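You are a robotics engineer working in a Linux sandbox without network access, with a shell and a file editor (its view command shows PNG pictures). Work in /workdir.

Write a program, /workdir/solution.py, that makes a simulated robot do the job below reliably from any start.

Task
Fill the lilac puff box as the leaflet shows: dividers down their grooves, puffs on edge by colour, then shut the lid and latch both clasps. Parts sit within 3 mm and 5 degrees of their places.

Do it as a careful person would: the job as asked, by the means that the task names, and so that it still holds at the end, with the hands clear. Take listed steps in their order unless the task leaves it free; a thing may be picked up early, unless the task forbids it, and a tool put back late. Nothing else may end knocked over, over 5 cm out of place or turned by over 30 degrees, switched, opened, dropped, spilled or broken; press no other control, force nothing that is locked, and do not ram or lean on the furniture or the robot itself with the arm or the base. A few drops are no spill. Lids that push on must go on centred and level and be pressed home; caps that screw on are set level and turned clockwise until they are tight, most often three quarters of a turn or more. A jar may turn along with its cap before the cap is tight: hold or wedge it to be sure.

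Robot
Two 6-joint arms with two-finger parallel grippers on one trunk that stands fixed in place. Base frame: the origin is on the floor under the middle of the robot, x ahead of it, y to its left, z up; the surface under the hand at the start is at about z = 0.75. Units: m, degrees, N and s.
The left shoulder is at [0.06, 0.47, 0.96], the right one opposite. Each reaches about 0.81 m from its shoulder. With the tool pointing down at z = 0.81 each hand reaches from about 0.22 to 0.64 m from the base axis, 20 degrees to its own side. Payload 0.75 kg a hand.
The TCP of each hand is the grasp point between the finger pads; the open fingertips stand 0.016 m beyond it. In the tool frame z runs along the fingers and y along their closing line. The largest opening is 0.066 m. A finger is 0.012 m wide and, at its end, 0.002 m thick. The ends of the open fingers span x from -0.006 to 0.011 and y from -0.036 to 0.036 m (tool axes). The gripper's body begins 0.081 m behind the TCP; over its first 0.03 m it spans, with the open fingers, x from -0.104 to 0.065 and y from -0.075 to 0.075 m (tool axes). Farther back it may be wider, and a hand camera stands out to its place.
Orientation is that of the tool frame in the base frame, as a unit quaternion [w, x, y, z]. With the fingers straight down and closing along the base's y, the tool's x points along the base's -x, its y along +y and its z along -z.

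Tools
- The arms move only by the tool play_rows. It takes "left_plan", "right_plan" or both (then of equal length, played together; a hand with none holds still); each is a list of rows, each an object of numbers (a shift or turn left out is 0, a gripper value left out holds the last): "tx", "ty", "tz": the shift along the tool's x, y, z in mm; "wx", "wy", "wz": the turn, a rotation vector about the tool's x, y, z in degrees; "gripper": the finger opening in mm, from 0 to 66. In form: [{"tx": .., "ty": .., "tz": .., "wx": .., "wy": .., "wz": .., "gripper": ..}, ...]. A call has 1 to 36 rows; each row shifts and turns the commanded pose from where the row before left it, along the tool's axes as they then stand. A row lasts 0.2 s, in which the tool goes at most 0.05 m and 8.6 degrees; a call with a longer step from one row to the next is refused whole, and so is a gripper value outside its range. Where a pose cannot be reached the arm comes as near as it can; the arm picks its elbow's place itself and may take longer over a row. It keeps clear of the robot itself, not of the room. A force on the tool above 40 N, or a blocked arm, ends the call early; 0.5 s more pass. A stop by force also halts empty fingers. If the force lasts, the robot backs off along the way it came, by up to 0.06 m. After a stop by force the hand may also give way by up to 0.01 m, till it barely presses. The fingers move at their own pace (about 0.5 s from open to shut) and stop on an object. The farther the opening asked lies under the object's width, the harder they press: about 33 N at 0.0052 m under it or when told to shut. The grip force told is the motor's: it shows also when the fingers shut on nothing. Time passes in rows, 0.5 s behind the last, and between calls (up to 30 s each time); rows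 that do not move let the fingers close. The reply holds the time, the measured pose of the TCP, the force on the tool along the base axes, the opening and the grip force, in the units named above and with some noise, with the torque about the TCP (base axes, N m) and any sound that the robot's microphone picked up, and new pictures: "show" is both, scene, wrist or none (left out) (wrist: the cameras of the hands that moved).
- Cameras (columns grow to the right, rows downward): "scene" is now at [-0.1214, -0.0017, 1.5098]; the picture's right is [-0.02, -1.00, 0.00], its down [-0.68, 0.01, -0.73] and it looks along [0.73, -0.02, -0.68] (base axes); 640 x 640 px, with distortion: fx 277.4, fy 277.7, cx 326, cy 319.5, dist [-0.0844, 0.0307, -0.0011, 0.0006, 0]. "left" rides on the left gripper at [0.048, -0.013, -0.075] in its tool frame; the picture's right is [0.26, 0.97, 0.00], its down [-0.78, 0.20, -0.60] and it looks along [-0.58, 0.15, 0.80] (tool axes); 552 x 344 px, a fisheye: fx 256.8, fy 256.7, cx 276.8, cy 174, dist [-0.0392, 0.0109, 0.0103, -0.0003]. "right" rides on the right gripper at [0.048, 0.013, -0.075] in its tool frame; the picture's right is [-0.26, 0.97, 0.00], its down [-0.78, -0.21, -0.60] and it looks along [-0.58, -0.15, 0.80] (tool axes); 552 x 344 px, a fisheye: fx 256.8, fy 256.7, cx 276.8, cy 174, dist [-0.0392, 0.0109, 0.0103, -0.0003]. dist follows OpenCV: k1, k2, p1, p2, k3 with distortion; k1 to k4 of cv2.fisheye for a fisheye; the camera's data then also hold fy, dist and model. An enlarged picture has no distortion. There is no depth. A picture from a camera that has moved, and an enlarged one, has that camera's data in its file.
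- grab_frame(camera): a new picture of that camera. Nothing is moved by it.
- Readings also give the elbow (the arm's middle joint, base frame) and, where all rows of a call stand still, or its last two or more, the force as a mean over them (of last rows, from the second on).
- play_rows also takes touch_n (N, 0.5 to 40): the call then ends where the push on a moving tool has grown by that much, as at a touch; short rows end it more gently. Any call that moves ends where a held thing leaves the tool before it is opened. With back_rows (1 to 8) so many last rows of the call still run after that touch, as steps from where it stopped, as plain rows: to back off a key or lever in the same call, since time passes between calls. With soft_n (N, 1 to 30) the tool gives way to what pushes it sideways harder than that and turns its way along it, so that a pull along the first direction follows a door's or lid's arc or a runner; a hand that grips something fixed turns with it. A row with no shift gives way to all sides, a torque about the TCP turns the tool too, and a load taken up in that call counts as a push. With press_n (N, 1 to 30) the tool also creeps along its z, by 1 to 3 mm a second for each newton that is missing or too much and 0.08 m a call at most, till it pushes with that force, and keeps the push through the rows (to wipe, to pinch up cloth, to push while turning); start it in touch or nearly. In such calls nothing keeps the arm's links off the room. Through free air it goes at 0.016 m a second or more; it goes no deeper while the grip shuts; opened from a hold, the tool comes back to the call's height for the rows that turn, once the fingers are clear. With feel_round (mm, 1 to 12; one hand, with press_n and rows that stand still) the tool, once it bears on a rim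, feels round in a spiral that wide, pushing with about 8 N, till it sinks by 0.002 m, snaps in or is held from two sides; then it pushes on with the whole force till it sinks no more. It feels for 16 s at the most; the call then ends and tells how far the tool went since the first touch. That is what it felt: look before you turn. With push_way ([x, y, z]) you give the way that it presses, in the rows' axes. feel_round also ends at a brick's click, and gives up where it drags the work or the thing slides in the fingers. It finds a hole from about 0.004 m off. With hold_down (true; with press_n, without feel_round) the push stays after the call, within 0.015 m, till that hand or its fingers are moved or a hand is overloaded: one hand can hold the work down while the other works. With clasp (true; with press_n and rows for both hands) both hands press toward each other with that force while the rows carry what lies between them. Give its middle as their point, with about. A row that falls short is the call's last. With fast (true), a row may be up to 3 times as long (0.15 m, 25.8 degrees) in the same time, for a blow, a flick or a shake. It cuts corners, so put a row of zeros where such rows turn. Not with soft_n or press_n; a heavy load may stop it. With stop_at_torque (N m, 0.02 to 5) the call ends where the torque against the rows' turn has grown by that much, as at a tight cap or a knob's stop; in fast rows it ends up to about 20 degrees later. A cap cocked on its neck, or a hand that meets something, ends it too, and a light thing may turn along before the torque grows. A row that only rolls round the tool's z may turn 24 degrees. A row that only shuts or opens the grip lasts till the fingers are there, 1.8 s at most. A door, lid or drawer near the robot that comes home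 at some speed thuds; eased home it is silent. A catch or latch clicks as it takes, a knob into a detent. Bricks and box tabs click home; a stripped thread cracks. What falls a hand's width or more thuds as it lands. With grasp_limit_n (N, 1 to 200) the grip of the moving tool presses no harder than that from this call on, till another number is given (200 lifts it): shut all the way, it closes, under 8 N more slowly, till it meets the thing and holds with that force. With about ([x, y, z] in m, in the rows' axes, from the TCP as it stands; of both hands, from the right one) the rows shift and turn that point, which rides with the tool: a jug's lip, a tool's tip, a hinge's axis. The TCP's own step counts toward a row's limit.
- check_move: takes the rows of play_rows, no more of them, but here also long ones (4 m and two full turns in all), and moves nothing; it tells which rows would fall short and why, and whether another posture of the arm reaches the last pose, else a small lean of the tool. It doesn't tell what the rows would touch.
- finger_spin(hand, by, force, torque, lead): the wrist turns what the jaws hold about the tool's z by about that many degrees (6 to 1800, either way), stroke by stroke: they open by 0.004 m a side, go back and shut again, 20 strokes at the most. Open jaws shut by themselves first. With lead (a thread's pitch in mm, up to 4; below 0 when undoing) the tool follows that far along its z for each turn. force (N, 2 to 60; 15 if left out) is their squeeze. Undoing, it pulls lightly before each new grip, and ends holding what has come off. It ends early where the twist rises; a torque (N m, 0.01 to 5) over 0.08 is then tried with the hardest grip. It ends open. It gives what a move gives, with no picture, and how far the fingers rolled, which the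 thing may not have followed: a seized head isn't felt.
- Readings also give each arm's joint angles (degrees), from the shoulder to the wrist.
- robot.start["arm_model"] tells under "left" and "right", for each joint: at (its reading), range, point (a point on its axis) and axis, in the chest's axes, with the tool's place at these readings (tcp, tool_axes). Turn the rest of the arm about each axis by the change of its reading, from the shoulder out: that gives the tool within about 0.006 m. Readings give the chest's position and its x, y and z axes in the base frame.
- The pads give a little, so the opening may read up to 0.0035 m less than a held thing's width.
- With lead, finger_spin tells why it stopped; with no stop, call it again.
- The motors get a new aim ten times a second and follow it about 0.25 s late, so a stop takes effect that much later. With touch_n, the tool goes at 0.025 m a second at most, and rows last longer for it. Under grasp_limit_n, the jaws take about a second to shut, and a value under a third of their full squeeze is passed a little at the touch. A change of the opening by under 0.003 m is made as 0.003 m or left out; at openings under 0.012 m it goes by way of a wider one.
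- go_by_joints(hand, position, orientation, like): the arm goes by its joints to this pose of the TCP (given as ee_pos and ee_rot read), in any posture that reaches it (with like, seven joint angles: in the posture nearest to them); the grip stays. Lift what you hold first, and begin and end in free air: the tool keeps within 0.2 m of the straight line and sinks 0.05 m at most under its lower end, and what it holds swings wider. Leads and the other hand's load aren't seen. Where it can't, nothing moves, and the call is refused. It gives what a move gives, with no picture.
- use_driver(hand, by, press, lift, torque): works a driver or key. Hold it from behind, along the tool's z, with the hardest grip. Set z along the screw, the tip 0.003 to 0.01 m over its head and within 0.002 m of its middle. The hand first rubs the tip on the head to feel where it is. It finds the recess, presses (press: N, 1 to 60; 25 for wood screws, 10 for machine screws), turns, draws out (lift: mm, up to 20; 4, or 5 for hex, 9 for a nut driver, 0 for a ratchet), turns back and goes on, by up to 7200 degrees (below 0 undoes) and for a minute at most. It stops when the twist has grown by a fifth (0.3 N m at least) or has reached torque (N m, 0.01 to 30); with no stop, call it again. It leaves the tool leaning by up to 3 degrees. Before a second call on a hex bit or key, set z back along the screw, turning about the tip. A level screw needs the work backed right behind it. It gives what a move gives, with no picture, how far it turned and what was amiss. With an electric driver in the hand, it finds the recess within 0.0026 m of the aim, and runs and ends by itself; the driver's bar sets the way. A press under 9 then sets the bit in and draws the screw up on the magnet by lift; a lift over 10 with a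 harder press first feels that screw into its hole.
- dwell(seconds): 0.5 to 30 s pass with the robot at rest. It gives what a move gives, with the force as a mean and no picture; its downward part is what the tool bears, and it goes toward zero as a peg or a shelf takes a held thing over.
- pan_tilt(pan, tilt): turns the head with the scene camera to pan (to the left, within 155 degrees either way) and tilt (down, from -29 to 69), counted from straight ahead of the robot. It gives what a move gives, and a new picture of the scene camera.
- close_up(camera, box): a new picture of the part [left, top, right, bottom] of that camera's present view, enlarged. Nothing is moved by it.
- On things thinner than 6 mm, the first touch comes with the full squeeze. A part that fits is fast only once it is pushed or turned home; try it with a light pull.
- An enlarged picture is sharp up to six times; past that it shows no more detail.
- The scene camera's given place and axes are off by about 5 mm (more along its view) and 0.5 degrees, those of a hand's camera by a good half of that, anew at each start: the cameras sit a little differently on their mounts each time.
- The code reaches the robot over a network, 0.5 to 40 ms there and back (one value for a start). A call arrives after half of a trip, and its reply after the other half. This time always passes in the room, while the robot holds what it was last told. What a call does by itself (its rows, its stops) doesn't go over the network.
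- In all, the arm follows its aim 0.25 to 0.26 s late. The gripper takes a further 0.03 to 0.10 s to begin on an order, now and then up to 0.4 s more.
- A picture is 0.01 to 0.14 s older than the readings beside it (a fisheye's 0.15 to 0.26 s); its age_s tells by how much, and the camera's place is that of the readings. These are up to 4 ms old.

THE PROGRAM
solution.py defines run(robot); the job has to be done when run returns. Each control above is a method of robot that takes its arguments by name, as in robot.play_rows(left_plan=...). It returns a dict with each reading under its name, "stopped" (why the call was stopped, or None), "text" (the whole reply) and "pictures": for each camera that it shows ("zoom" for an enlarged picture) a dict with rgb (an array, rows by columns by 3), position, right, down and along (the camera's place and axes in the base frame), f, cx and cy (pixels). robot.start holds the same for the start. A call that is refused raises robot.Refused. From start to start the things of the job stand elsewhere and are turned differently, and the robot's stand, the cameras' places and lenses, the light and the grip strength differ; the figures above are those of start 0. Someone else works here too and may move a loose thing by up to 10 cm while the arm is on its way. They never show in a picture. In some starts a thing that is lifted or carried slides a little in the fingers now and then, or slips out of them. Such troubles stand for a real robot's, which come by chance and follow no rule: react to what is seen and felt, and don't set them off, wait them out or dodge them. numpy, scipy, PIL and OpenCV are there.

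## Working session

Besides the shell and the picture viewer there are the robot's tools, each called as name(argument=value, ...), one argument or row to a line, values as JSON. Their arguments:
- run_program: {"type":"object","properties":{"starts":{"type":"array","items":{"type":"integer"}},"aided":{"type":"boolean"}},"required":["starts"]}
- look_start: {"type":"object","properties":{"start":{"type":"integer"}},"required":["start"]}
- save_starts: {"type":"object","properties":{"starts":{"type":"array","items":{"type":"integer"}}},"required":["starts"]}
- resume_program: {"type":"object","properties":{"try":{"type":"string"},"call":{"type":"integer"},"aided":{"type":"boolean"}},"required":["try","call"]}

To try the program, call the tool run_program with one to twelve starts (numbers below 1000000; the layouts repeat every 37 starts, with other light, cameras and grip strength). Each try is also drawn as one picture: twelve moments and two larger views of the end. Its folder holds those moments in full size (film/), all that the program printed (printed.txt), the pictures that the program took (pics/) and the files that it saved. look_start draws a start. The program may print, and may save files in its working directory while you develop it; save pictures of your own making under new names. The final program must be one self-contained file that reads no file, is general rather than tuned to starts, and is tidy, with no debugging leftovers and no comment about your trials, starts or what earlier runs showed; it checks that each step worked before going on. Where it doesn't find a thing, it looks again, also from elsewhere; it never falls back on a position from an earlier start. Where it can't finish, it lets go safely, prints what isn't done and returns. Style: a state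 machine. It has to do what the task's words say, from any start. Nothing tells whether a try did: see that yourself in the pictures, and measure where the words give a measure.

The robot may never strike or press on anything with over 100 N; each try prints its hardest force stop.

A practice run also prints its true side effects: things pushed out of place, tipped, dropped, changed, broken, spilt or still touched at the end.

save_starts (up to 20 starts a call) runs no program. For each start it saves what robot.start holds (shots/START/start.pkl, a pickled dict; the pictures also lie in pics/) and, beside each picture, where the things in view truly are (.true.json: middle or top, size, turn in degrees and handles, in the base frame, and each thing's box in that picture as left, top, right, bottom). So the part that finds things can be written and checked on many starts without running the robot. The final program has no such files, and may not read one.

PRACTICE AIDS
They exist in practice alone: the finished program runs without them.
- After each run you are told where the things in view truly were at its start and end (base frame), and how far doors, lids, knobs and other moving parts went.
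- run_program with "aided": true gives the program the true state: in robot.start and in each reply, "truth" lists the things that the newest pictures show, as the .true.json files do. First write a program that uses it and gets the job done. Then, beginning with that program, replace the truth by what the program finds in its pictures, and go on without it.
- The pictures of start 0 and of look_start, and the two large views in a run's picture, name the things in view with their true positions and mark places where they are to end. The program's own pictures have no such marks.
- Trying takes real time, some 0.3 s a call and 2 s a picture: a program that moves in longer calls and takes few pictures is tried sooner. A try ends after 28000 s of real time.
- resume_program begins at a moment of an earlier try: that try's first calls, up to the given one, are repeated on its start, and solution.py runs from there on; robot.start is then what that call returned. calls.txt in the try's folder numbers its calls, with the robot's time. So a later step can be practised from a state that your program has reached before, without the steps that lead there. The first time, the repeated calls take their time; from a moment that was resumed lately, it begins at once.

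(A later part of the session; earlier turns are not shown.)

```bash
cd /workdir && wc -l src/*.py && cat build.sh && cat src/job.py | sed -n 1,520p
```

```text
   312 src/arm.py
    63 src/dbg.py
    49 src/dev_arm.py
   270 src/geo.py
   826 src/job.py
    15 src/kin_test.py
   147 src/log.py
    15 src/p1.py
    13 src/p2.py
    16 src/p3.py
    23 src/p4.py
    31 src/p5.py
    19 src/p6.py
    55 src/p7.py
     2 src/r1.py
     2 src/s15.py
     2 src/s18.py
   436 src/things.py
   188 src/track.py
    42 src/x1.py
    26 src/x2.py
    58 src/x3.py
    66 src/x4.py
    77 src/x5.py
    22 src/x6.py
    41 src/x7.py
    52 src/x8.py
    15 src/y0.py
  2883 total
#!/bin/bash
cd /workdir; cat src/geo.py src/track.py src/things.py src/arm.py $(for f in "$@"; do echo src/$f.py; done) > solution.py; python -m py_compile solution.py

# ---------------------------------------------------------------- the job

CRUISE = 0.125
TILTS = range(0, 45, 4)
DIVIDER_GRIP = 0.009
PUFF_GRIP = 0.018
TRAY_RIBBON = -95.0
MEETING_TILTS = (78, -25)
LOOSE = np.r_[0.003, 0.003, 0.002, np.radians([2, 0.01, 3]), 0.05]
SEATED = np.r_[0.004, 0.002, 0.0004, np.radians([2, 0.01, 2]), 0.05]
OFFERED = np.r_[0.013, 0.013, 0.009, np.radians([1.5, 0.01, 4])]
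FALLEN = np.r_[0.003, 0.003, 0.003, np.radians([5, 0.01, 5]), 0.03]
ANYHOW = np.r_[0.015, 0.015, 0.005, np.radians([15, 0.01, 15])]
NEARLY = np.r_[0.008, 0.008, 0.002, np.radians([2, 0.01, 2])]
SEEN_NEARER = 0.001
SIGHT_SLOPE = 0.75
PUFF_TOLERANCE = 0.0017
STRADDLE = 0.062


class Stuck(Exception):
    """A step has failed too often to go on."""


def raised(T, height):
    """A frame moved straight up or down to a height over the table."""
    return shift(z=TABLE + height - T[2, 3]) @ T


def pinch(P, tilt):
    """The tool pose that holds a puff at P by the top of its faces."""
    return hand_at(P @ shift(z=PUFF_GRIP), tilt)


def effort(arm, tilt, *frames, liked=5):
    """How awkward it is for an arm to work at and above frames with its wrist tilted toward the robot."""
    poses = [hand_at(raised(T, height), tilt) for T in frames for height in (0.04, CRUISE)]
    return ((tilt - liked) / 8) ** 2 + 1000 * arm.strain(*poses)


def easiest(arms, *frames):
    """The arm and the tilt that serve some frames best."""
    return min(product(arms, TILTS), key=lambda way: effort(*way, *frames))


def straddle(B, k, arm, lean, x, z):
    """The tool pose with one fingertip at x and z before a clasp of a box at B, and the other over its lid."""
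    side = SIDE[arm.name]
    return hand_at(B @ shift(x, CLASPS[k] + 0.003 * side, z) @ turn('y', -18) @ shift(STRADDLE / 2) @ turn('z', -90 * side), lean)


def latching(arms, B, k):
    """The least effort of latching a clasp of a box at B, with its arm and lean."""
    ways = [(lean / 10 + 1000 * arm.strain(straddle(B, k, arm, lean, -0.069, 0.116), straddle(B, k, arm, lean, -0.065, 0.047)),
             arm, lean) for arm in (arms if k == 0 else arms[::-1]) for lean in (10, 20, 30, 40)]
    return min(ways, key=lambda way: way[0])


def sighted(eye, T, height):
    """A frame slid along the line of sight to a height over the table."""
    return pose(T[:3, :3], eye + (T[:3, 3] - eye) * (TABLE + height - eye[2]) / (T[2, 3] - eye[2]))


def off_flat(ribbon):
    """The turn about its axis by which a puff misses standing on a flat of its rim."""
    return ribbon % FACET - FACET / 2


class Job:
    """The states are methods, each of which returns the next one."""

    def __init__(self, robot):
        self.robot = robot
        self.arms = self.left, self.right = Arm(robot, 'left'), Arm(robot, 'right')
        self.box, self.rack, self.tray = Box(), Rack(), Tray()
        self.arm, self.goal = self.left, None
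        self.strays, self.first_scene = [], None
        self.attempts = Counter()

    def run(self):
        state = self.begin
        while state:
            try:
                state = state()
            except Stuck as stuck:
                print('Giving up:', stuck)
                state = self.finish
            except (Trouble, self.robot.Refused) as trouble:
                state = self.note(trouble)

    def note(self, trouble):
        print('Trouble:', trouble)
        self.attempts['trouble'] += 1
        if self.attempts['trouble'] > 20:
            return self.finish
        if not isinstance(trouble, Strayed):
            return self.survey
        self.strays.append(trouble)
        self.doubt_puffs(trouble.place, 0.06)
        return self.choose

    def spend(self, step, limit):
        """Counts an attempt at a step."""
        self.attempts[step] += 1
        if self.attempts[step] > limit:
            raise Stuck('%s has failed %d times' % (step, limit))
        return self.attempts[step]

    # ------------------------------------------------------------ getting about and looking

    def other(self, arm):
        return self.left if arm is self.right else self.right

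    def park(self, arm, far=False):
        rest = shift(0.25, 0.55 * SIDE[arm.name], 1.02) if far else shift(0.3, 0.4 * SIDE[arm.name], 1.0)
        if arm.tool[1, 3] * SIDE[arm.name] < abs(rest[1, 3]) - 0.03 or arm.tool[2, 3] < 0.95:
            arm.rise(CRUISE)
            arm.travel(rest @ DOWN)

    def use(self, arm):
        """Makes an arm the working one and takes the other out of its way."""
        self.arm = arm
        self.park(self.other(arm))
        return arm

    def look(self, thing, half=0.95, needed=True):
        """Updates where a thing and the held part are; returns the picture."""
        view = self.arm.picture(half)
        if not self.arm.locate(thing, view) and needed:
            raise Trouble('the %s is not where it was' % thing.name)
        if self.arm.part:
            self.arm.inspect(view)
        return view

    def approach(self, thing, goal):
        """Brings the hand over a thing, to the tool pose goal(), and looks."""
        arm = self.arm
        arm.rise(CRUISE)
        arm.head_for(thing)
        if thing.name in arm.offsets:
            arm.travel(goal())
            with suppress(Trouble):
                return self.look(thing)
        self.overlook(thing)
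        arm.travel(goal())
        return self.look(thing)

    def head_picture(self, turn_no):
        """A picture of the table with both arms out of the way, from one of three angles."""
        for arm in self.arms:
            self.park(arm, far=True)
        pan, tilt = [(0, 52), (8, 47), (-8, 56)][turn_no % 3]
        scene = View(self.robot.pan_tilt(pan=pan, tilt=tilt)['pictures']['scene'])
        uv = np.clip(scene.project(corners_of((0.2, 0.75), (-0.55, 0.62), (0.78,))), 0, scene.w - 1)
        return View(self.robot.close_up(camera='scene', box=[int(k) for k in (*uv.min(0), *uv.max(0))])['pictures']['zoom'])

    def overlook(self, thing):
        """Finds a thing afresh from high above it."""
        arm, above = self.arm, thing.pose @ shift(z=0.22)
        inward = unit((shoulder(arm.name) - above[:3, 3]) * [1, 1, 0])
        poses = [hand_at(pose(p=d * inward) @ above, tilt) for d in np.arange(0, 0.2, 0.01) for tilt in (10, 0)]
        arm.rise(CRUISE)
        arm.travel(min(poses, key=lambda T: arm.strain(T)))
        view = arm.picture(1.0, -0.3)
        if not arm.locate(thing, view, wide=True):
            raise Trouble('the %s does not show from above' % thing.name)
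        if thing is self.tray and not thing.colours:
            thing.sort_colours(view, arm.tool @ arm.mount)

    # ------------------------------------------------------------ states: beginning, choosing and ending

    def begin(self):
        for arm in self.arms:
            if not arm.calibrate(arm.lens):
                arm.calibrate(View(self.robot.grab_frame(camera=arm.name)['pictures'][arm.name]))
        return self.survey

    def survey(self):
        """Finds the things on the table with the head camera; after a trouble, from another angle each time."""
        scene, things = self.head_picture(self.attempts['trouble']), [self.tray, self.box, self.rack]
        self.first_scene = self.first_scene or scene
        for n, thing in enumerate(things):
            found = find_on_table(scene, thing, things[:n])
            if found is not None and (thing.pose is None or apart(found, thing.pose) > 0.02):
                thing.pose = thing.home = found
                for arm in self.arms:
                    arm.offsets.pop(thing.name, None)
            if thing.pose is None:
                raise Trouble('the %s does not show in the head camera' % thing.name)
        return self.choose

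    def choose(self):
        """Picks the next step of the leaflet."""
        box = self.box
        for arm in self.arms:
            if arm.part:
                self.arm = arm
                return self.seat_divider if isinstance(arm.part, Divider) else self.carry_puff
        if any(T is None for T in box.puffs.values()):
            return self.check_puffs
        if self.strays:
            return self.find_stray
        if len(box.dividers) < len(GROOVES):
            return self.fetch_divider
        if not box.puffs and not self.attempts['room']:
            return self.make_room
        if self.misplaced():
            return self.lift_misplaced
        if len(box.puffs) < len(PLACES):
            return self.fetch_puff
        if box.lid:
            return self.shut_lid
        return self.latch if len(box.latched) < len(CLASPS) else self.finish

    def finish(self):
        """Puts back what a hand still holds, takes the hands clear and tells what is left."""
        for arm in self.arms:
            with suppress(Trouble, self.robot.Refused):
                if arm.part:
                    self.put_back(self.use(arm))
            with suppress(Trouble, self.robot.Refused):
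                self.park(arm)
        box = self.box
        seated = [T for T in box.puffs.values() if T is not None and np.linalg.norm(T[:2, 3]) < 0.003]
        left = {'dividers to set in': len(GROOVES) - len(box.dividers), 'puffs to set in place': len(PLACES) - len(seated),
                'lid to shut': int(box.lid > 0), 'clasps to latch': len(CLASPS) - len(box.latched)}
        undone = ', '.join('%d %s' % (count, what) for what, count in left.items() if count)
        print('Not done: ' + undone if undone else 'Done: the box is filled, shut and latched.')

    def put_back(self, arm):
        """Lays the held part down on the arm's own stand; returns where."""
        stand = self.rack if arm is self.left else self.tray
        slot = max(set(range(len(stand.slots))) - stand.full, default=0)
        goal = stand.pose @ shift(*stand.slots[slot]) @ inv(arm.held)
        arm.rise(CRUISE)
        arm.head_for(stand)
        arm.travel(shift(z=0.08) @ goal)
        arm.glide(shift(z=0.015) @ goal)
        arm.release(min(arm.width + 0.014, 0.066))
        return goal @ arm.held

    # ------------------------------------------------------------ states: dividers

    def groove(self, k):
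        return self.box.pose @ shift(0, GROOVES[k], SEAT_HEIGHT)

    def divider_grip(self, arm, source, k):
        """The least effort of moving a divider into a groove, with its tilt and how far off the middle it grips."""
        return min((effort(arm, tilt, source @ shift(-back), self.groove(k) @ shift(-back), liked=12) + 250 * back, tilt, back)
                   for tilt in TILTS for back in (0, 0.015))

    def fetch_divider(self):
        """Fills the grooves from the right; one that the left arm can't reach well is served by way of a nearer one."""
        box, rack = self.box, self.rack
        k = max(set(range(len(GROOVES))) - box.dividers)
        if box.name not in self.left.offsets:
            self.use(self.left)
            self.overlook(box)
        slot = max(rack.full)

        def cost(j):
            onward = 1 + self.divider_grip(self.right, self.groove(j), k)[0] if j < k else 0
            return onward + (j not in box.dividers) * (1 + self.divider_grip(self.left, rack.pose @ shift(*rack.slots[slot]), j)[0])

        j = min(range(k, -1, -1), key=cost)
        if j in box.dividers:
            self.use(self.right)
            self.pull_divider(box, shift(0, GROOVES[j], SEAT_HEIGHT), k)
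            box.dividers.discard(j)
        else:
            self.use(self.left)
            self.pull_divider(rack, shift(*rack.slots[slot]), j)
            rack.full.discard(slot)
        return self.seat_divider

    def pull_divider(self, thing, slot, k):
        arm, self.goal = self.arm, k
        tilt, back = self.divider_grip(arm, thing.pose @ slot, k)[1:]

        def above(height):
            return hand_at(thing.pose @ slot @ shift(-back, 0, DIVIDER_GRIP + height), tilt)

        arm.grip(0.016)
        self.approach(thing, lambda: above(0.08))
        arm.glide(above(0.032), step=0.02)
        self.look(thing)
        arm.settle(above(0.032), 0.002)
        arm.glide(above(0.0))
        arm.settle(above(0.0), 0.0012)
        if not arm.take(Divider(), thing.pose @ slot):
            arm.grip(0.016)
            raise Trouble('the fingers shut on no divider in the %s' % thing.name)

    def seat_divider(self):
        """The near corner dips in first and draws the box along, so that the far one clears the far rim."""
        arm, box, k = self.use(self.arm), self.box, self.goal
        self.spend('setting in divider %d' % k, 8)

        def corner_at(x, z, dip=0):
            corner = box.pose @ shift(x, GROOVES[k], z) @ turn('y', -dip)
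            return corner @ shift(Divider.half[0], 0, Divider.half[2]) @ inv(arm.held)

        self.approach(box, lambda: corner_at(-0.042, 0.082, 7))
        arm.glide(corner_at(-0.0425, 0.063, 7))
        self.look(box, 0.7)
        arm.settle(corner_at(-0.0425, 0.063, 7), 0.0009)
        arm.glide(corner_at(-0.0448, 0.056, 7), corner_at(-0.048, 0.0505, 7), step=0.003)
        arm.settle(corner_at(-0.0482, 0.0505, 7), 0.0018, 2)
        log('    drawn', fmt(inv(corner_at(-0.0482, 0.0505, 7) @ arm.held) @ arm.tool @ arm.held))
        arm.glide(corner_at(-0.0485, 0.045, 2.5), step=0.003)
        self.look(box, 0.7, needed=False)
        ends = apply(inv(self.groove(k)) @ arm.tool @ arm.held, corners_of((-0.045, 0.045), (0,), (-Divider.half[2],)))
        log('    ends', ends.ravel() * 1000)
        if np.abs(ends[:, 1]).max() < 0.0033 and ends[:, 2].max() < 0.054 - SEAT_HEIGHT:
            arm.glide(corner_at(-0.0465, 0.035), corner_at(-0.0452, 0.008), step=0.008)
            log('    depth', fmt(inv(self.groove(k)) @ arm.tool @ arm.held))
            if (inv(self.groove(k)) @ arm.tool @ arm.held)[2, 3] < 0.014:
                arm.release(0.012)
                return self.check_divider
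        arm.rise(CRUISE)
        return self.seat_divider

    def check_divider(self):
        arm, box, k = self.arm, self.box, self.goal
        box.dividers.add(k)
        arm.rise(0.085)
        arm.glide(pose(p=0.06 * SIDE[arm.name] * box.pose[:3, 1]) @ arm.tool, step=0.02)
        offset = box.divider_offset(self.look(box), arm.tool @ arm.mount, k)
        log('    seated', k, offset)
        if offset is None or offset > 0.0034:
            box.dividers.discard(k)
            raise Strayed(Divider(), self.groove(k), 'does not show in its groove')
        return self.choose

    def make_room(self):
        """Slides the box a little by its middle divider, if its clasps lie too near the robot for a hand to get at."""
        box, k = self.box, len(GROOVES) // 2
        self.attempts['room'] += 1

        def cost(B):
            latches = [latching(self.arms, shift(-0.005) @ B, j)[0] for j in range(len(CLASPS))]
            return max(latches) + 6 * (B is not box.pose) + 50 * np.linalg.norm((B - box.pose)[:3, 3])

        goal = min([box.pose] + [shift(d) @ box.home for d in (0.02, 0.03, 0.04)], key=cost)
        if goal is box.pose:
            return self.choose
        log('ROOM', fmt(inv(box.pose) @ goal), cost(box.pose), cost(goal))
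        arm = self.use(easiest(self.arms, self.groove(k), goal)[0])
        self.pull_divider(box, shift(0, GROOVES[k], SEAT_HEIGHT), k)
        arm.glide(shift(z=0.002) @ goal @ inv(box.pose) @ arm.tool, step=0.004)
        moved = arm.tool @ arm.held @ shift(0, -GROOVES[k])
        box.pose = flat_pose(*moved[:2, 3], TABLE, yaw_of(moved))
        arm.release(0.012)
        return self.check_divider

    # ------------------------------------------------------------ states: puffs

    def place(self, k):
        """Where a puff shows to the hands' cameras when it stands in its place."""
        return self.box.pose @ shift(-SEEN_NEARER, 0.995 * PLACES[k][1] - 0.0002, SEAT_HEIGHT)

    def placer(self, k):
        """The arm that sets a puff in; the right one spares the hand-over."""
        costs = {arm: min(effort(arm, tilt, self.place(k)) for tilt in TILTS) for arm in self.arms}
        return self.right if costs[self.right] < costs[self.left] + 3.6 else self.left

    def free_places(self, colour=None):
        """The free places, of one colour if asked, in the order in which they are filled."""
        free = [k for k in range(len(PLACES)) if k not in self.box.puffs and colour in (None, PLACES[k][0])]
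        return sorted(free, key=lambda k: (k // 2, k % 2 != (self.placer(k | 1) is self.left)))

    def known_puffs(self):
        """The colours and poses of the puffs that stand in the tray or in the box."""
        tray = self.tray
        known = [(tray.colours and tray.colours[j], tray.pose @ shift(*tray.slots[j])) for j in tray.full]
        return known + [(PLACES[k][0], self.place(k) @ T) for k, T in self.box.puffs.items() if T is not None]

    def doubt_puffs(self, place, reach):
        self.box.puffs.update({k: None for k in self.box.puffs if apart(self.place(k), place) < reach})

    def fetch_puff(self):
        """Takes a puff so turned in the fingers that it will come down on a flat of its rim."""
        arm, tray = self.use(self.right), self.tray
        arm.grip(0.028)
        if not tray.colours:
            self.overlook(tray)
        k = self.free_places()[0]
        slot = min(j for j in tray.full if tray.colours[j] == PLACES[k][0])
        puff, placer = Puff(PLACES[k][0]), self.placer(k)
        direct = placer is arm
        lag = -off_flat(TRAY_RIBBON - (0 if direct else MEETING_TILTS[0] - MEETING_TILTS[1] - 3.5))

        def place():
            return tray.pose @ shift(*tray.slots[slot])

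        ways = [(later + lag + n * FACET, later) for later in range(0, 45, 2) for n in (-2, -1, 0, 1)]
        tilt, later = min((way for way in ways if -10 < way[0] < 45),
                          key=lambda way: effort(arm, way[0], place()) + 2 * effort(placer, way[1], self.place(k)))
        turned = turn('y', later * direct - tilt)

        def above(P, height):
            return shift(z=height) @ pinch(P @ turned, later * direct)

        self.approach(tray, lambda: above(place(), 0.07))
        arm.glide(above(place(), 0.025), step=0.02)
        view = self.look(tray)
        seen = arm.spot(puff, [place()], view, SEATED)
        if seen is None:
            tray.full.discard(slot)
            raise Strayed(puff, place(), 'does not show in its slot')
        P = pose(place()[:3, :3], seen[:3, 3])
        arm.glide(above(P, 0.0))
        arm.settle(above(P, 0.0), 0.0015)
        tray.full.discard(slot)
        if not arm.take(puff, P @ turned):
            arm.grip(0.028)
            raise Strayed(puff, place(), 'was missed by the fingers')
        self.goal, puff.placer, puff.tilt = k, placer.name, later
        puff.drift = (0.0001 if direct else 0.0006, -0.0004 * SIDE[placer.name])
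        return self.carry_puff

    def carry_puff(self):
        arm = self.arm
        if not arm.by_rim and any(apart(stray.place, self.place(self.goal)) < 0.05 for stray in self.strays):
            return self.lay_aside
        return self.hand_over if arm.by_rim or arm.part.placer != arm.name else self.seat_puff

    def meeting(self, giver, taker):
        """The tool pose in which a puff is offered, and in that tool's frame the puff as the other hand will hold it."""
        side, tilt = SIDE[taker.name], giver.part.tilt
        if not giver.by_rim:
            place = flat_pose(0.3, 0.06 * side, 0.98, 35 * side)
            offer = pinch(place @ turn('y', -MEETING_TILTS[0]), 0)
            return offer, pose((inv(offer) @ place @ turn('y', tilt - MEETING_TILTS[1]))[:3, :3], giver.held[:3, 3])
        ways = []
        for u in RANDOM.uniform(-1, 1, (6000, 8)):
            held = giver.held @ turn('y', 20 * u[0] + 180 * (u[1] > 0)) @ turn('z', 180 * (u[2] > 0))
            take = hand_at(flat_pose(0.36 + 0.06 * u[3], 0.1 * u[4], 1.0, 90 * u[5]) @ turn('x', 45 * u[6]), 45 * u[7])
            offer = take @ inv(pinch(held, tilt))
            giving, taking = offer[:3, 2], take[:3, 2]
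            if giving[1] * side > 0.3 and giving[2] < 0.1 and taking @ (0, side, 1) < -0.7 and giving @ taking < 0.1:
                strain = giver.strain(offer, offer @ shift(z=-0.05)) + taker.strain(take, take @ shift(z=-0.1))
                rolls = sum(abs(inverse(arm.name, T)[5]) for arm, T in ((giver, offer), (taker, take)))
                ways.append((1000 * strain + rolls + 12 * max(giving @ taking, -0.5) + taking @ offer[:3, 0], offer, held))
        if not ways:
            raise Stuck('the hands find no way to meet')
        return min(ways, key=lambda way: way[0])[1:]

    def hand_over(self):
        giver, taker, puff = self.arm, self.other(self.arm), self.arm.part
        side = SIDE[taker.name]
        giver.rise(CRUISE)
        giver.inspect(giver.picture())
        offer, held = self.meeting(giver, taker)
        taker.rise(CRUISE)
        taker.grip(0.03)
        taker.travel(shift(0.3, 0.25 * side, 1.04) @ DOWN)
        giver.travel(offer)
        P = giver.tool @ held

        def short(distance):
            return pinch(P, puff.tilt) @ shift(z=-distance)

        taker.travel(short(0.1), short(0.05))
        for distance, wide in ((0.015, OFFERED), (0.0, None)):
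            seen = taker.spot(puff, [P], taker.picture(), LOOSE, wide)
            if seen is None:
                taker.travel(short(0.1))
                giver.wait(0.5)
                giver.check_hold()
                raise Trouble('the offered puff does not show')
            P = seen
            taker.glide(short(distance))
        taker.settle(short(0.0), 0.0015)
        if not taker.take(puff, P):
            taker.grip(0.03)
            taker.travel(short(0.1))
            giver.wait(0.5)
            giver.check_hold()
            raise Trouble('the fingers shut on no puff in the hand-over')
        self.arm = taker
        giver.release(0.066 if giver.by_rim else 0.03)
        giver.travel(giver.tool @ shift(z=-0.05), shift(0.3, -0.4 * side, 1.0) @ DOWN)
        taker.inspect(taker.picture())
        return self.carry_puff

    def seat_puff(self):
        arm, puff = self.use(self.arm), self.arm.part

        def above(height):
            return self.place(self.goal) @ shift(z=height) @ inv(arm.held)

        view = self.approach(self.box, lambda: above(0.075))
        ribbon = puff.ribbon(view, inv(arm.mount) @ arm.held)
        log('    ribbon', ribbon)
        if ribbon is not None:
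            arm.held = arm.held @ turn('y', off_flat(ribbon))
            if arm.strain(above(0.06)) > 0.009:
                arm.held = arm.held @ turn('y', FACET)
        arm.glide(above(0.06), step=0.02)
        arm.glide(above(0.03))
        return self.drop_puff

    def drop_puff(self):
        """Lets go with the fingertips level with the dividers' tops."""
        arm, k, drift = self.arm, self.goal, self.arm.part.drift

        def goal():
            tips = apply(inv(arm.held) @ TIP, [(-0.005, 0, 0), (0.005, 0, 0)])[:, 2].min()
            drop = np.clip(RIM_HEIGHT - 0.002 - SEAT_HEIGHT - tips, 0.003, 0.013)
            return self.place(k) @ shift(-drift[0], -drift[1], drop) @ inv(arm.held)

        self.look(self.box, needed=False)
        arm.glide(goal())
        for _ in range(4):
            arm.settle(goal(), 0.0008)
            arm.ease(STILL)
            self.look(self.box, needed=False)
            if arm.off_by(goal()) < 0.0011:
```

```bash
cd /workdir && sed -n 520,830p src/job.py
```

```text
            if arm.off_by(goal()) < 0.0011:
                break
        if np.linalg.norm((arm.tool @ arm.held - goal() @ arm.held)[:3, 3]) > 0.005:
            self.doubt_puffs(self.place(k), 0.02)
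            return self.lay_aside
        log('AT', arm.name, k, fmt(inv(self.place(k)) @ arm.tool @ arm.held))
        arm.release(0.017)
        self.box.puffs[k] = None
        arm.rise(0.09)
        arm.wait(1.5)
        self.measure_puffs(k, self.look(self.box))
        return self.choose

    def check_puffs(self):
        """Looks at a puff that may have moved."""
        k = min(k for k, T in self.box.puffs.items() if T is None)
        arm, tilt = easiest(self.arms, self.place(k))
        self.use(arm).grip(0.03)
        self.measure_puffs(k, self.approach(self.box, lambda: hand_at(raised(self.place(k), 0.1), tilt)))
        return self.choose

    def measure_puffs(self, k, view):
        """Notes how the puffs of a compartment stand to their places; one that isn't there has strayed."""
        puffs = self.box.puffs
        for j in {k, k ^ 1} & set(puffs):
            puff = Puff(PLACES[j][0])
            seen = self.arm.spot(puff, [self.place(j) @ shift(x) for x in (0, -0.011, 0.011)], view, SEATED)
            if seen is None:
                del puffs[j]
                self.strays.append(Strayed(puff, self.place(j), 'does not show in its place'))
            else:
                off = inv(self.place(j)) @ seen
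                puffs[j] = shift(SIGHT_SLOPE * off[2, 3], 0, -off[2, 3]) @ off
            log('SEEN', self.arm.name, j, seen is not None and fmt(puffs[j]))

    def misplaced(self):
        """The puffs to set again; with each time that one was, it may come nearer to the leaflet's limit."""
        return [k for k, T in self.box.puffs.items() if T[1, 1] < np.cos(np.radians(3.8))
                or np.linalg.norm(T[:2, 3]) > min(PUFF_TOLERANCE + 0.0002 * self.attempts['setting puff %d' % k], 0.0027)]

    def lift_misplaced(self):
        """Takes a puff again by its faces; it stands on a flat now, and so it will come down as it is held."""
        box, k = self.box, self.misplaced()[0]
        self.spend('setting puff %d' % k, 10)
        arm, tilt = easiest([self.placer(k)], self.place(k))
        puff, P, side = Puff(PLACES[k][0]), box.puffs[k], (-1) ** k
        log('CORRECT', k, fmt(P))

        def above(height, room):
            """The grip, kept off the divider by some room."""
            return self.place(k) @ pinch(shift(P[0, 3], side * min(side * P[1, 3], -room), height), tilt)

        self.use(arm).grip(0.0175)
        if (arm.tool @ TIP)[2, 3] > TABLE + 0.1:
            self.approach(box, lambda: above(0.07, 0))
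        arm.glide(above(0.014, 0.0003))
        self.look(box, needed=False)
        arm.settle(above(0.014, 0.0003), 0.0008)
        self.doubt_puffs(self.place(k), 0.02)
        arm.glide(above(0.009, 0.0003), above(0.001, 0.0015), step=0.003)
        arm.settle(above(0.001, 0.0015), 0.0015, 2)
        log('    down', fmt(inv(self.place(k)) @ arm.tool @ TIP @ DOWN))
        del box.puffs[k]
        blocked = (inv(self.place(k)) @ arm.tool @ TIP)[2, 3] > PUFF_GRIP + 0.004
        if blocked or not arm.take(puff, self.place(k) @ shift(P[0, 3])):
            arm.grip(0.0175)
            raise Strayed(puff, self.place(k) @ P, 'leaves the fingers no room')
        self.goal, puff.placer, puff.tilt, puff.drift = k, arm.name, tilt, (0, 0)
        arm.glide(shift(z=0.012) @ arm.tool)
        return self.drop_puff

    # ------------------------------------------------------------ states: parts that have strayed

    def lay_aside(self):
        """Puts a puff down for later, since something is in the way in its compartment."""
        puff = self.arm.part
        self.strays.append(Strayed(Puff(puff.colour), self.put_back(self.use(self.arm)), 'was laid aside'))
        return self.choose

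    def view_of(self, place, half):
        """A picture of a place, by which the arm also takes its bearings from the nearest thing."""
        thing = min((self.box, self.rack, self.tray), key=lambda thing: apart(thing.pose, place))
        view = self.arm.picture_of(place, half)
        if thing.name in self.arm.offsets:
            self.arm.locate(thing, view)
        return view

    def peer(self, place, height):
        """Takes the hand's camera as nearly straight above a place as the arm allows."""
        arm = self.arm
        inward = unit((shoulder(arm.name) - place[:3, 3]) * [1, 1, 0])
        ways = []
        for yaw, tilt, short in product(range(-180, 180, 20), (-20, -5, 10), np.arange(0, 0.2, 0.015)):
            R = hand_at(turn('z', yaw), tilt)[:3, :3]
            T = pose(R, raised(place, height)[:3, 3] + short * inward - R @ arm.mount[:3, 3])
            ways.append((1000 * arm.strain(T) + 100 * short + inverse(arm.name, T)[5] ** 2, T))
        arm.travel(min(ways, key=lambda way: way[0])[1])

    def patches(self, part, view, camera, place):
        """Where a part's colour shows in a picture, nearest to a place first; known puffs don't count."""
        for colour, P in self.known_puffs():
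            if colour == part.colour:
                part.blank(view, inv(camera) @ P)
        return sorted(part.patches(view, camera), key=lambda T: apart(T, place))

    def find_stray(self):
        """Looks down on where a part was last known, from high up and then from nearer."""
        stray = self.strays[0]
        part = stray.part = Puff(stray.part.colour)
        self.spend('fetching back a ' + part.name, 10)
        for height, half in ((0.29, 0.9), (0.23, 0.6)):
            arm = self.use(min(self.arms, key=lambda arm: apart(pose(p=shoulder(arm.name)), stray.place)))
            arm.rise(CRUISE)
            arm.grip(0.066)
            self.peer(stray.place, height)
            view, camera = self.view_of(stray.place, half), arm.tool @ arm.mount
            guesses = [sighted(camera[:3, 3], patch @ stance, floor + part.height(stance))
                       for patch in self.patches(part, view, camera, stray.place)[:3]
                       for stance in part.stances for floor in (0.003, 0.02, 0.05)]
            seen = arm.spot(part, guesses, view, FALLEN, ANYHOW)
            log('    stray', seen is not None and fmt(inv(self.box.pose) @ seen), seen is not None and seen[:3, 1])
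            if seen is None:
                return self.scan_table
            stray.place = sighted(camera[:3, 3], seen, max(seen[2, 3] - TABLE, part.height(seen)))
        for k in self.free_places(part.colour):
            off = inv(self.place(k)) @ stray.place
            if np.all(np.abs(off[:3, 3]) < (0.012, 0.003, 0.006)) and abs(off[1, 1]) > 0.99 and not self.attempts['setting puff %d' % k]:
                self.attempts['setting puff %d' % k] += 1
                self.box.puffs[k] = None
                self.strays.pop(0)
                return self.choose
        return self.pick_stray

    def scan_table(self):
        """Seeks a part's colour with the head camera, where there was none at first; other strays come first meanwhile."""
        stray, before = self.strays.pop(0), self.first_scene
        self.strays.append(stray)
        attempt = self.spend('seeking a ' + stray.part.name, 6)
        view = self.head_picture(attempt - 1)
        fresh = [T for T in self.patches(stray.part, view, view.T, stray.place)
                 if apart(T, self.tray.pose) < 0.13 or not sample(stray.part.colouring(before), before.project([[T[:3, 3]]])) > 0.5]
        log('    scan', [fmt(T) for T in fresh])
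        stray.place = fresh[(attempt - 1) % len(fresh)] if fresh else shift(*RANDOM.normal(size=2) * 0.05) @ stray.place
        return self.choose

    def room(self, points, place):
        """How far points near a place are from the table and from all that is on it; foam gives a little."""
        gaps = [points[..., 2] - TABLE] + [thing.gap(apply(inv(thing.pose), points))
                                           for thing in (self.box, self.rack, self.tray) if apart(thing.pose, place) < 0.3]
        gaps += [Puff.gap(apply(inv(P), points)) + 0.003 for _, P in self.known_puffs() if apart(P, place) < 0.1]
        return np.min(gaps, 0)

    def best_grip(self, arm, part, place):
        """The opening and the tool pose that take a part with the most room round the fingers and nothing else between them."""
        def lack(gaps, wanted):
            return np.maximum(wanted - 1000 * gaps.min(1), 0) ** 2

        ways = []
        for opening, poses, poor in part.grips(place):
            steep = poses[:, 2, 2] < -0.65
            poses, poor = poses[steep], poor[steep]
            hand, between = (points @ poses[:, :3, :3].transpose(0, 2, 1) + poses[:, None, :3, 3] for points in (
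                np.vstack([finger_points(opening), HAND_OUTLINE]),
                corners_of((0, 0.008), np.arange(-opening / 2, opening / 2, 0.002), (0.015,))))
            cost = poor + 8 * (1 + poses[:, 2, 2]) + 0.5 * lack(part.gap(apply(inv(place), hand)), 3)
            cost += 0.6 * lack(self.room(hand, place), 4) + 30 * (self.room(between, place).min(1) < 0)
            ways += [(cost[n] + 1000 * arm.strain(poses[n], poses[n] @ shift(z=-0.09)) + 0.4 * inverse(arm.name, poses[n])[5] ** 2,
                      opening, poses[n]) for n in np.argsort(cost)[:150]]
        if not ways:
            raise Trouble('no grip fits the %s' % part.name)
        log('    grip', min(ways, key=lambda way: way[0])[:2], fmt(inv(self.box.pose) @ min(ways, key=lambda way: way[0])[2] @ TIP @ DOWN))
        return min(ways, key=lambda way: way[0])[1:]

    def pick_stray(self):
        stray, arm = self.strays[0], self.arm
        puff, k = stray.part, self.free_places(stray.part.colour)[0]
        opening, goal = self.best_grip(arm, puff, stray.place)
        arm.grip(opening)
        arm.travel(raised(goal @ shift(z=-0.09), max(CRUISE + 0.016, (goal @ shift(z=-0.09))[2, 3] - TABLE)))
        arm.glide(goal @ shift(z=-0.09), goal @ shift(z=-0.035), step=0.02)
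        view, camera = self.view_of(stray.place, 0.8), arm.tool @ arm.mount
        self.patches(puff, view, camera, stray.place)
        seen = arm.spot(puff, [stray.place], view, FALLEN, NEARLY)
        if seen is not None:
            way = pose(p=(sighted(camera[:3, 3], seen, stray.place[2, 3] - TABLE) - stray.place)[:3, 3])
            goal, stray.place = way @ goal, way @ stray.place
        arm.settle(goal @ shift(z=-0.035), 0.0015, 2)
        self.doubt_puffs(stray.place, 0.05)
        arm.glide(goal, step=0.006)
        arm.settle(goal, 0.001, 2)
        log('    reached', fmt(inv(goal) @ arm.tool))
        self.goal, puff.placer, puff.drift = k, self.placer(k).name, (0.0003, 0)
        puff.tilt = easiest([self.placer(k)], self.place(k))[1]
        upright = pose((arm.tool @ DOWN @ turn('y', puff.tilt))[:3, :3], stray.place[:3, 3])
        taken = arm.take_by_rim(puff, stray.place) if opening > WIDE else arm.take(puff, upright)
        log('    width', arm.width)
        if taken:
            self.strays.pop(0)
        else:
            arm.grip(opening)
        arm.glide(arm.tool @ shift(z=-0.06))
        if taken and arm.by_rim:
            arm.rise(CRUISE)
            seen = arm.spot(puff, [arm.tool @ arm.held @ turn('x', a) for a in (0, -20, 20, -40, 40)], arm.picture(), FALLEN)
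            arm.held = arm.held if seen is None else inv(arm.tool) @ seen
        return self.choose

    # ------------------------------------------------------------ states: lid and clasps

    def lid_sweep(self, arm, tilt, first, last):
        """Tool poses that go down beside the open lid's end, under it, and with it over its top."""
        side = SIDE[arm.name]
        angles = np.array([165, 150, 130, 110, 90, 75, 60, 45, 30])
        clear = np.interp(angles, (30, 60, 130), (0.01, 0.014, 0.018))
        points = [(0.12, 0.165, 0.12), (0.12, 0.16, 0.06), (0.12, 0.155, 0.03), (0.12, 0.117, 0.03)]
        points += [apply(lid_pose(a), (-0.017, 0.117, 0.0692 + c)) for a, c in zip(angles, clear)]
        headings = np.interp([180] * 4 + list(angles), (60, 150), (last, first))
        return [hand_at(self.box.pose @ flat_pose(x, side * y, z, side * h), tilt) for (x, y, z), h in zip(points, headings)]

    def shut_lid(self):
        """Lifts the lid by its end with the shut fingers and carries it over its top."""
        box = self.box
        self.spend('shutting the lid', 4)

        def cost(way):
            arm, tilt, first, last = way
            unusual = (58 - tilt) / 2 + ((first + 62) / 12) ** 2 + ((last + 80) / 15) ** 2 + 3 * (arm is self.right)
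            return unusual + 1000 * arm.strain(*self.lid_sweep(*way))

        way = min(product(self.arms, (58, 52), range(-94, -37, 8), (-70, -80, -92, -102)), key=cost)
        log('LID', way[0].name, way[1:], cost(way))
        arm, end = self.use(way[0]), shift(0.03, 0.09 * SIDE[way[0].name], CRUISE)
        arm.grip(0.0, grasp_limit_n=200)
        self.approach(box, lambda: hand_at(box.pose @ end, easiest([arm], box.pose @ end)[1]))
        arm.travel(*self.lid_sweep(*way)[:2])
        self.look(box, needed=False)
        for T in self.lid_sweep(*way)[2:]:
            arm.glide(T)
        box.lid = 0
        arm.rise(0.16)
        return self.latch

    def latch(self):
        """The near fingertip swings the clasp in and stays above its lip, where a squeeze can't jam."""
        box = self.box
        k = min(set(range(len(CLASPS))) - box.latched)
        attempt = self.spend('latching clasp %d' % k, 5)
        arm, lean = latching(self.arms, box.pose, k)[1:]
        log('LATCH', k, arm.name, lean, latching(self.arms, box.pose, k)[0])

        def at(x, z):
            return straddle(box.pose, k, arm, lean, x, z)

        def front():
            arm.travel(at(-0.069, 0.116))
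            view = arm.picture()
            if not arm.locate(box, view, wide=True):
                raise Trouble('the shut box does not show')
            return box.clasp_front(view, arm.tool @ arm.mount, CLASPS[k])

        self.use(arm).rise(0.13)
        arm.head_for(box)
        arm.grip(STRADDLE, grasp_limit_n=200)
        out = front()
        log('    front', out)
        if out is None:
            box.lid = 180.0
            raise Trouble('no clasp shows at the front of the box')
        arm.glide(at(-0.067, 0.076), step=0.02)
        self.look(box, needed=False)
        arm.settle(at(-0.067, 0.076), 0.0015, 2)
        arm.glide(at(-0.066, 0.064), at(-0.061, 0.054), step=0.003)
        clicked = self.squeeze_clasp(arm, min(21 + 3 * attempt, 30))
        arm.grip(0.066, grasp_limit_n=200)
        arm.rise(0.095)
        out = front()
        log('    front', out)
        if out is not None and out < (0.065 if clicked else 0.064):
            box.latched.add(k)
        return self.choose

    def squeeze_clasp(self, arm, press):
        """Holds the lid down with the far finger and squeezes until the clasp clicks; tells whether it did."""
        way = unit(unit((shoulder(arm.name) - arm.tool[:3, 3]) * [1, 1, 0]) * 0.25 + self.box.pose[:3, 0] * 0.1 - [0, 0, 1])
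        tips = apply(arm.tool @ TIP, [(0, s * STRADDLE / 2, 0) for s in (-1, 1)])
        pivot = pose(self.box.pose[:3, :3], tips[tips[:, 2].argmax()])
        roll = row_of(inv(arm.tool) @ pivot @ turn('y', -1.1) @ inv(pivot) @ arm.tool)
        opening, arm.clicks = STRADDLE, 0
        with suppress(Trouble):
            arm.send([STILL] * 10, press_n=press, push_way=list(way @ arm.tool[:3, :3]))
            while not arm.clicks and opening > max(arm.width - 0.011, 0.044):
                opening -= 0.003
                arm.send([dict(roll, gripper=1000 * opening), STILL])
        with suppress(Trouble):
            for limit in (8, 2):
                arm.send([STILL] * 3, grasp_limit_n=limit)
            height = arm.tool[2, 3]
            for _ in range(5):
                arm.send([row_of(pose(p=-0.003 * way @ arm.tool[:3, :3]))] * 4)
                if arm.tool[2, 3] > height + 0.003:
                    break
        arm.lose_track()
        return arm.clicks > 0


def run(robot):
    Job(robot).run()
```

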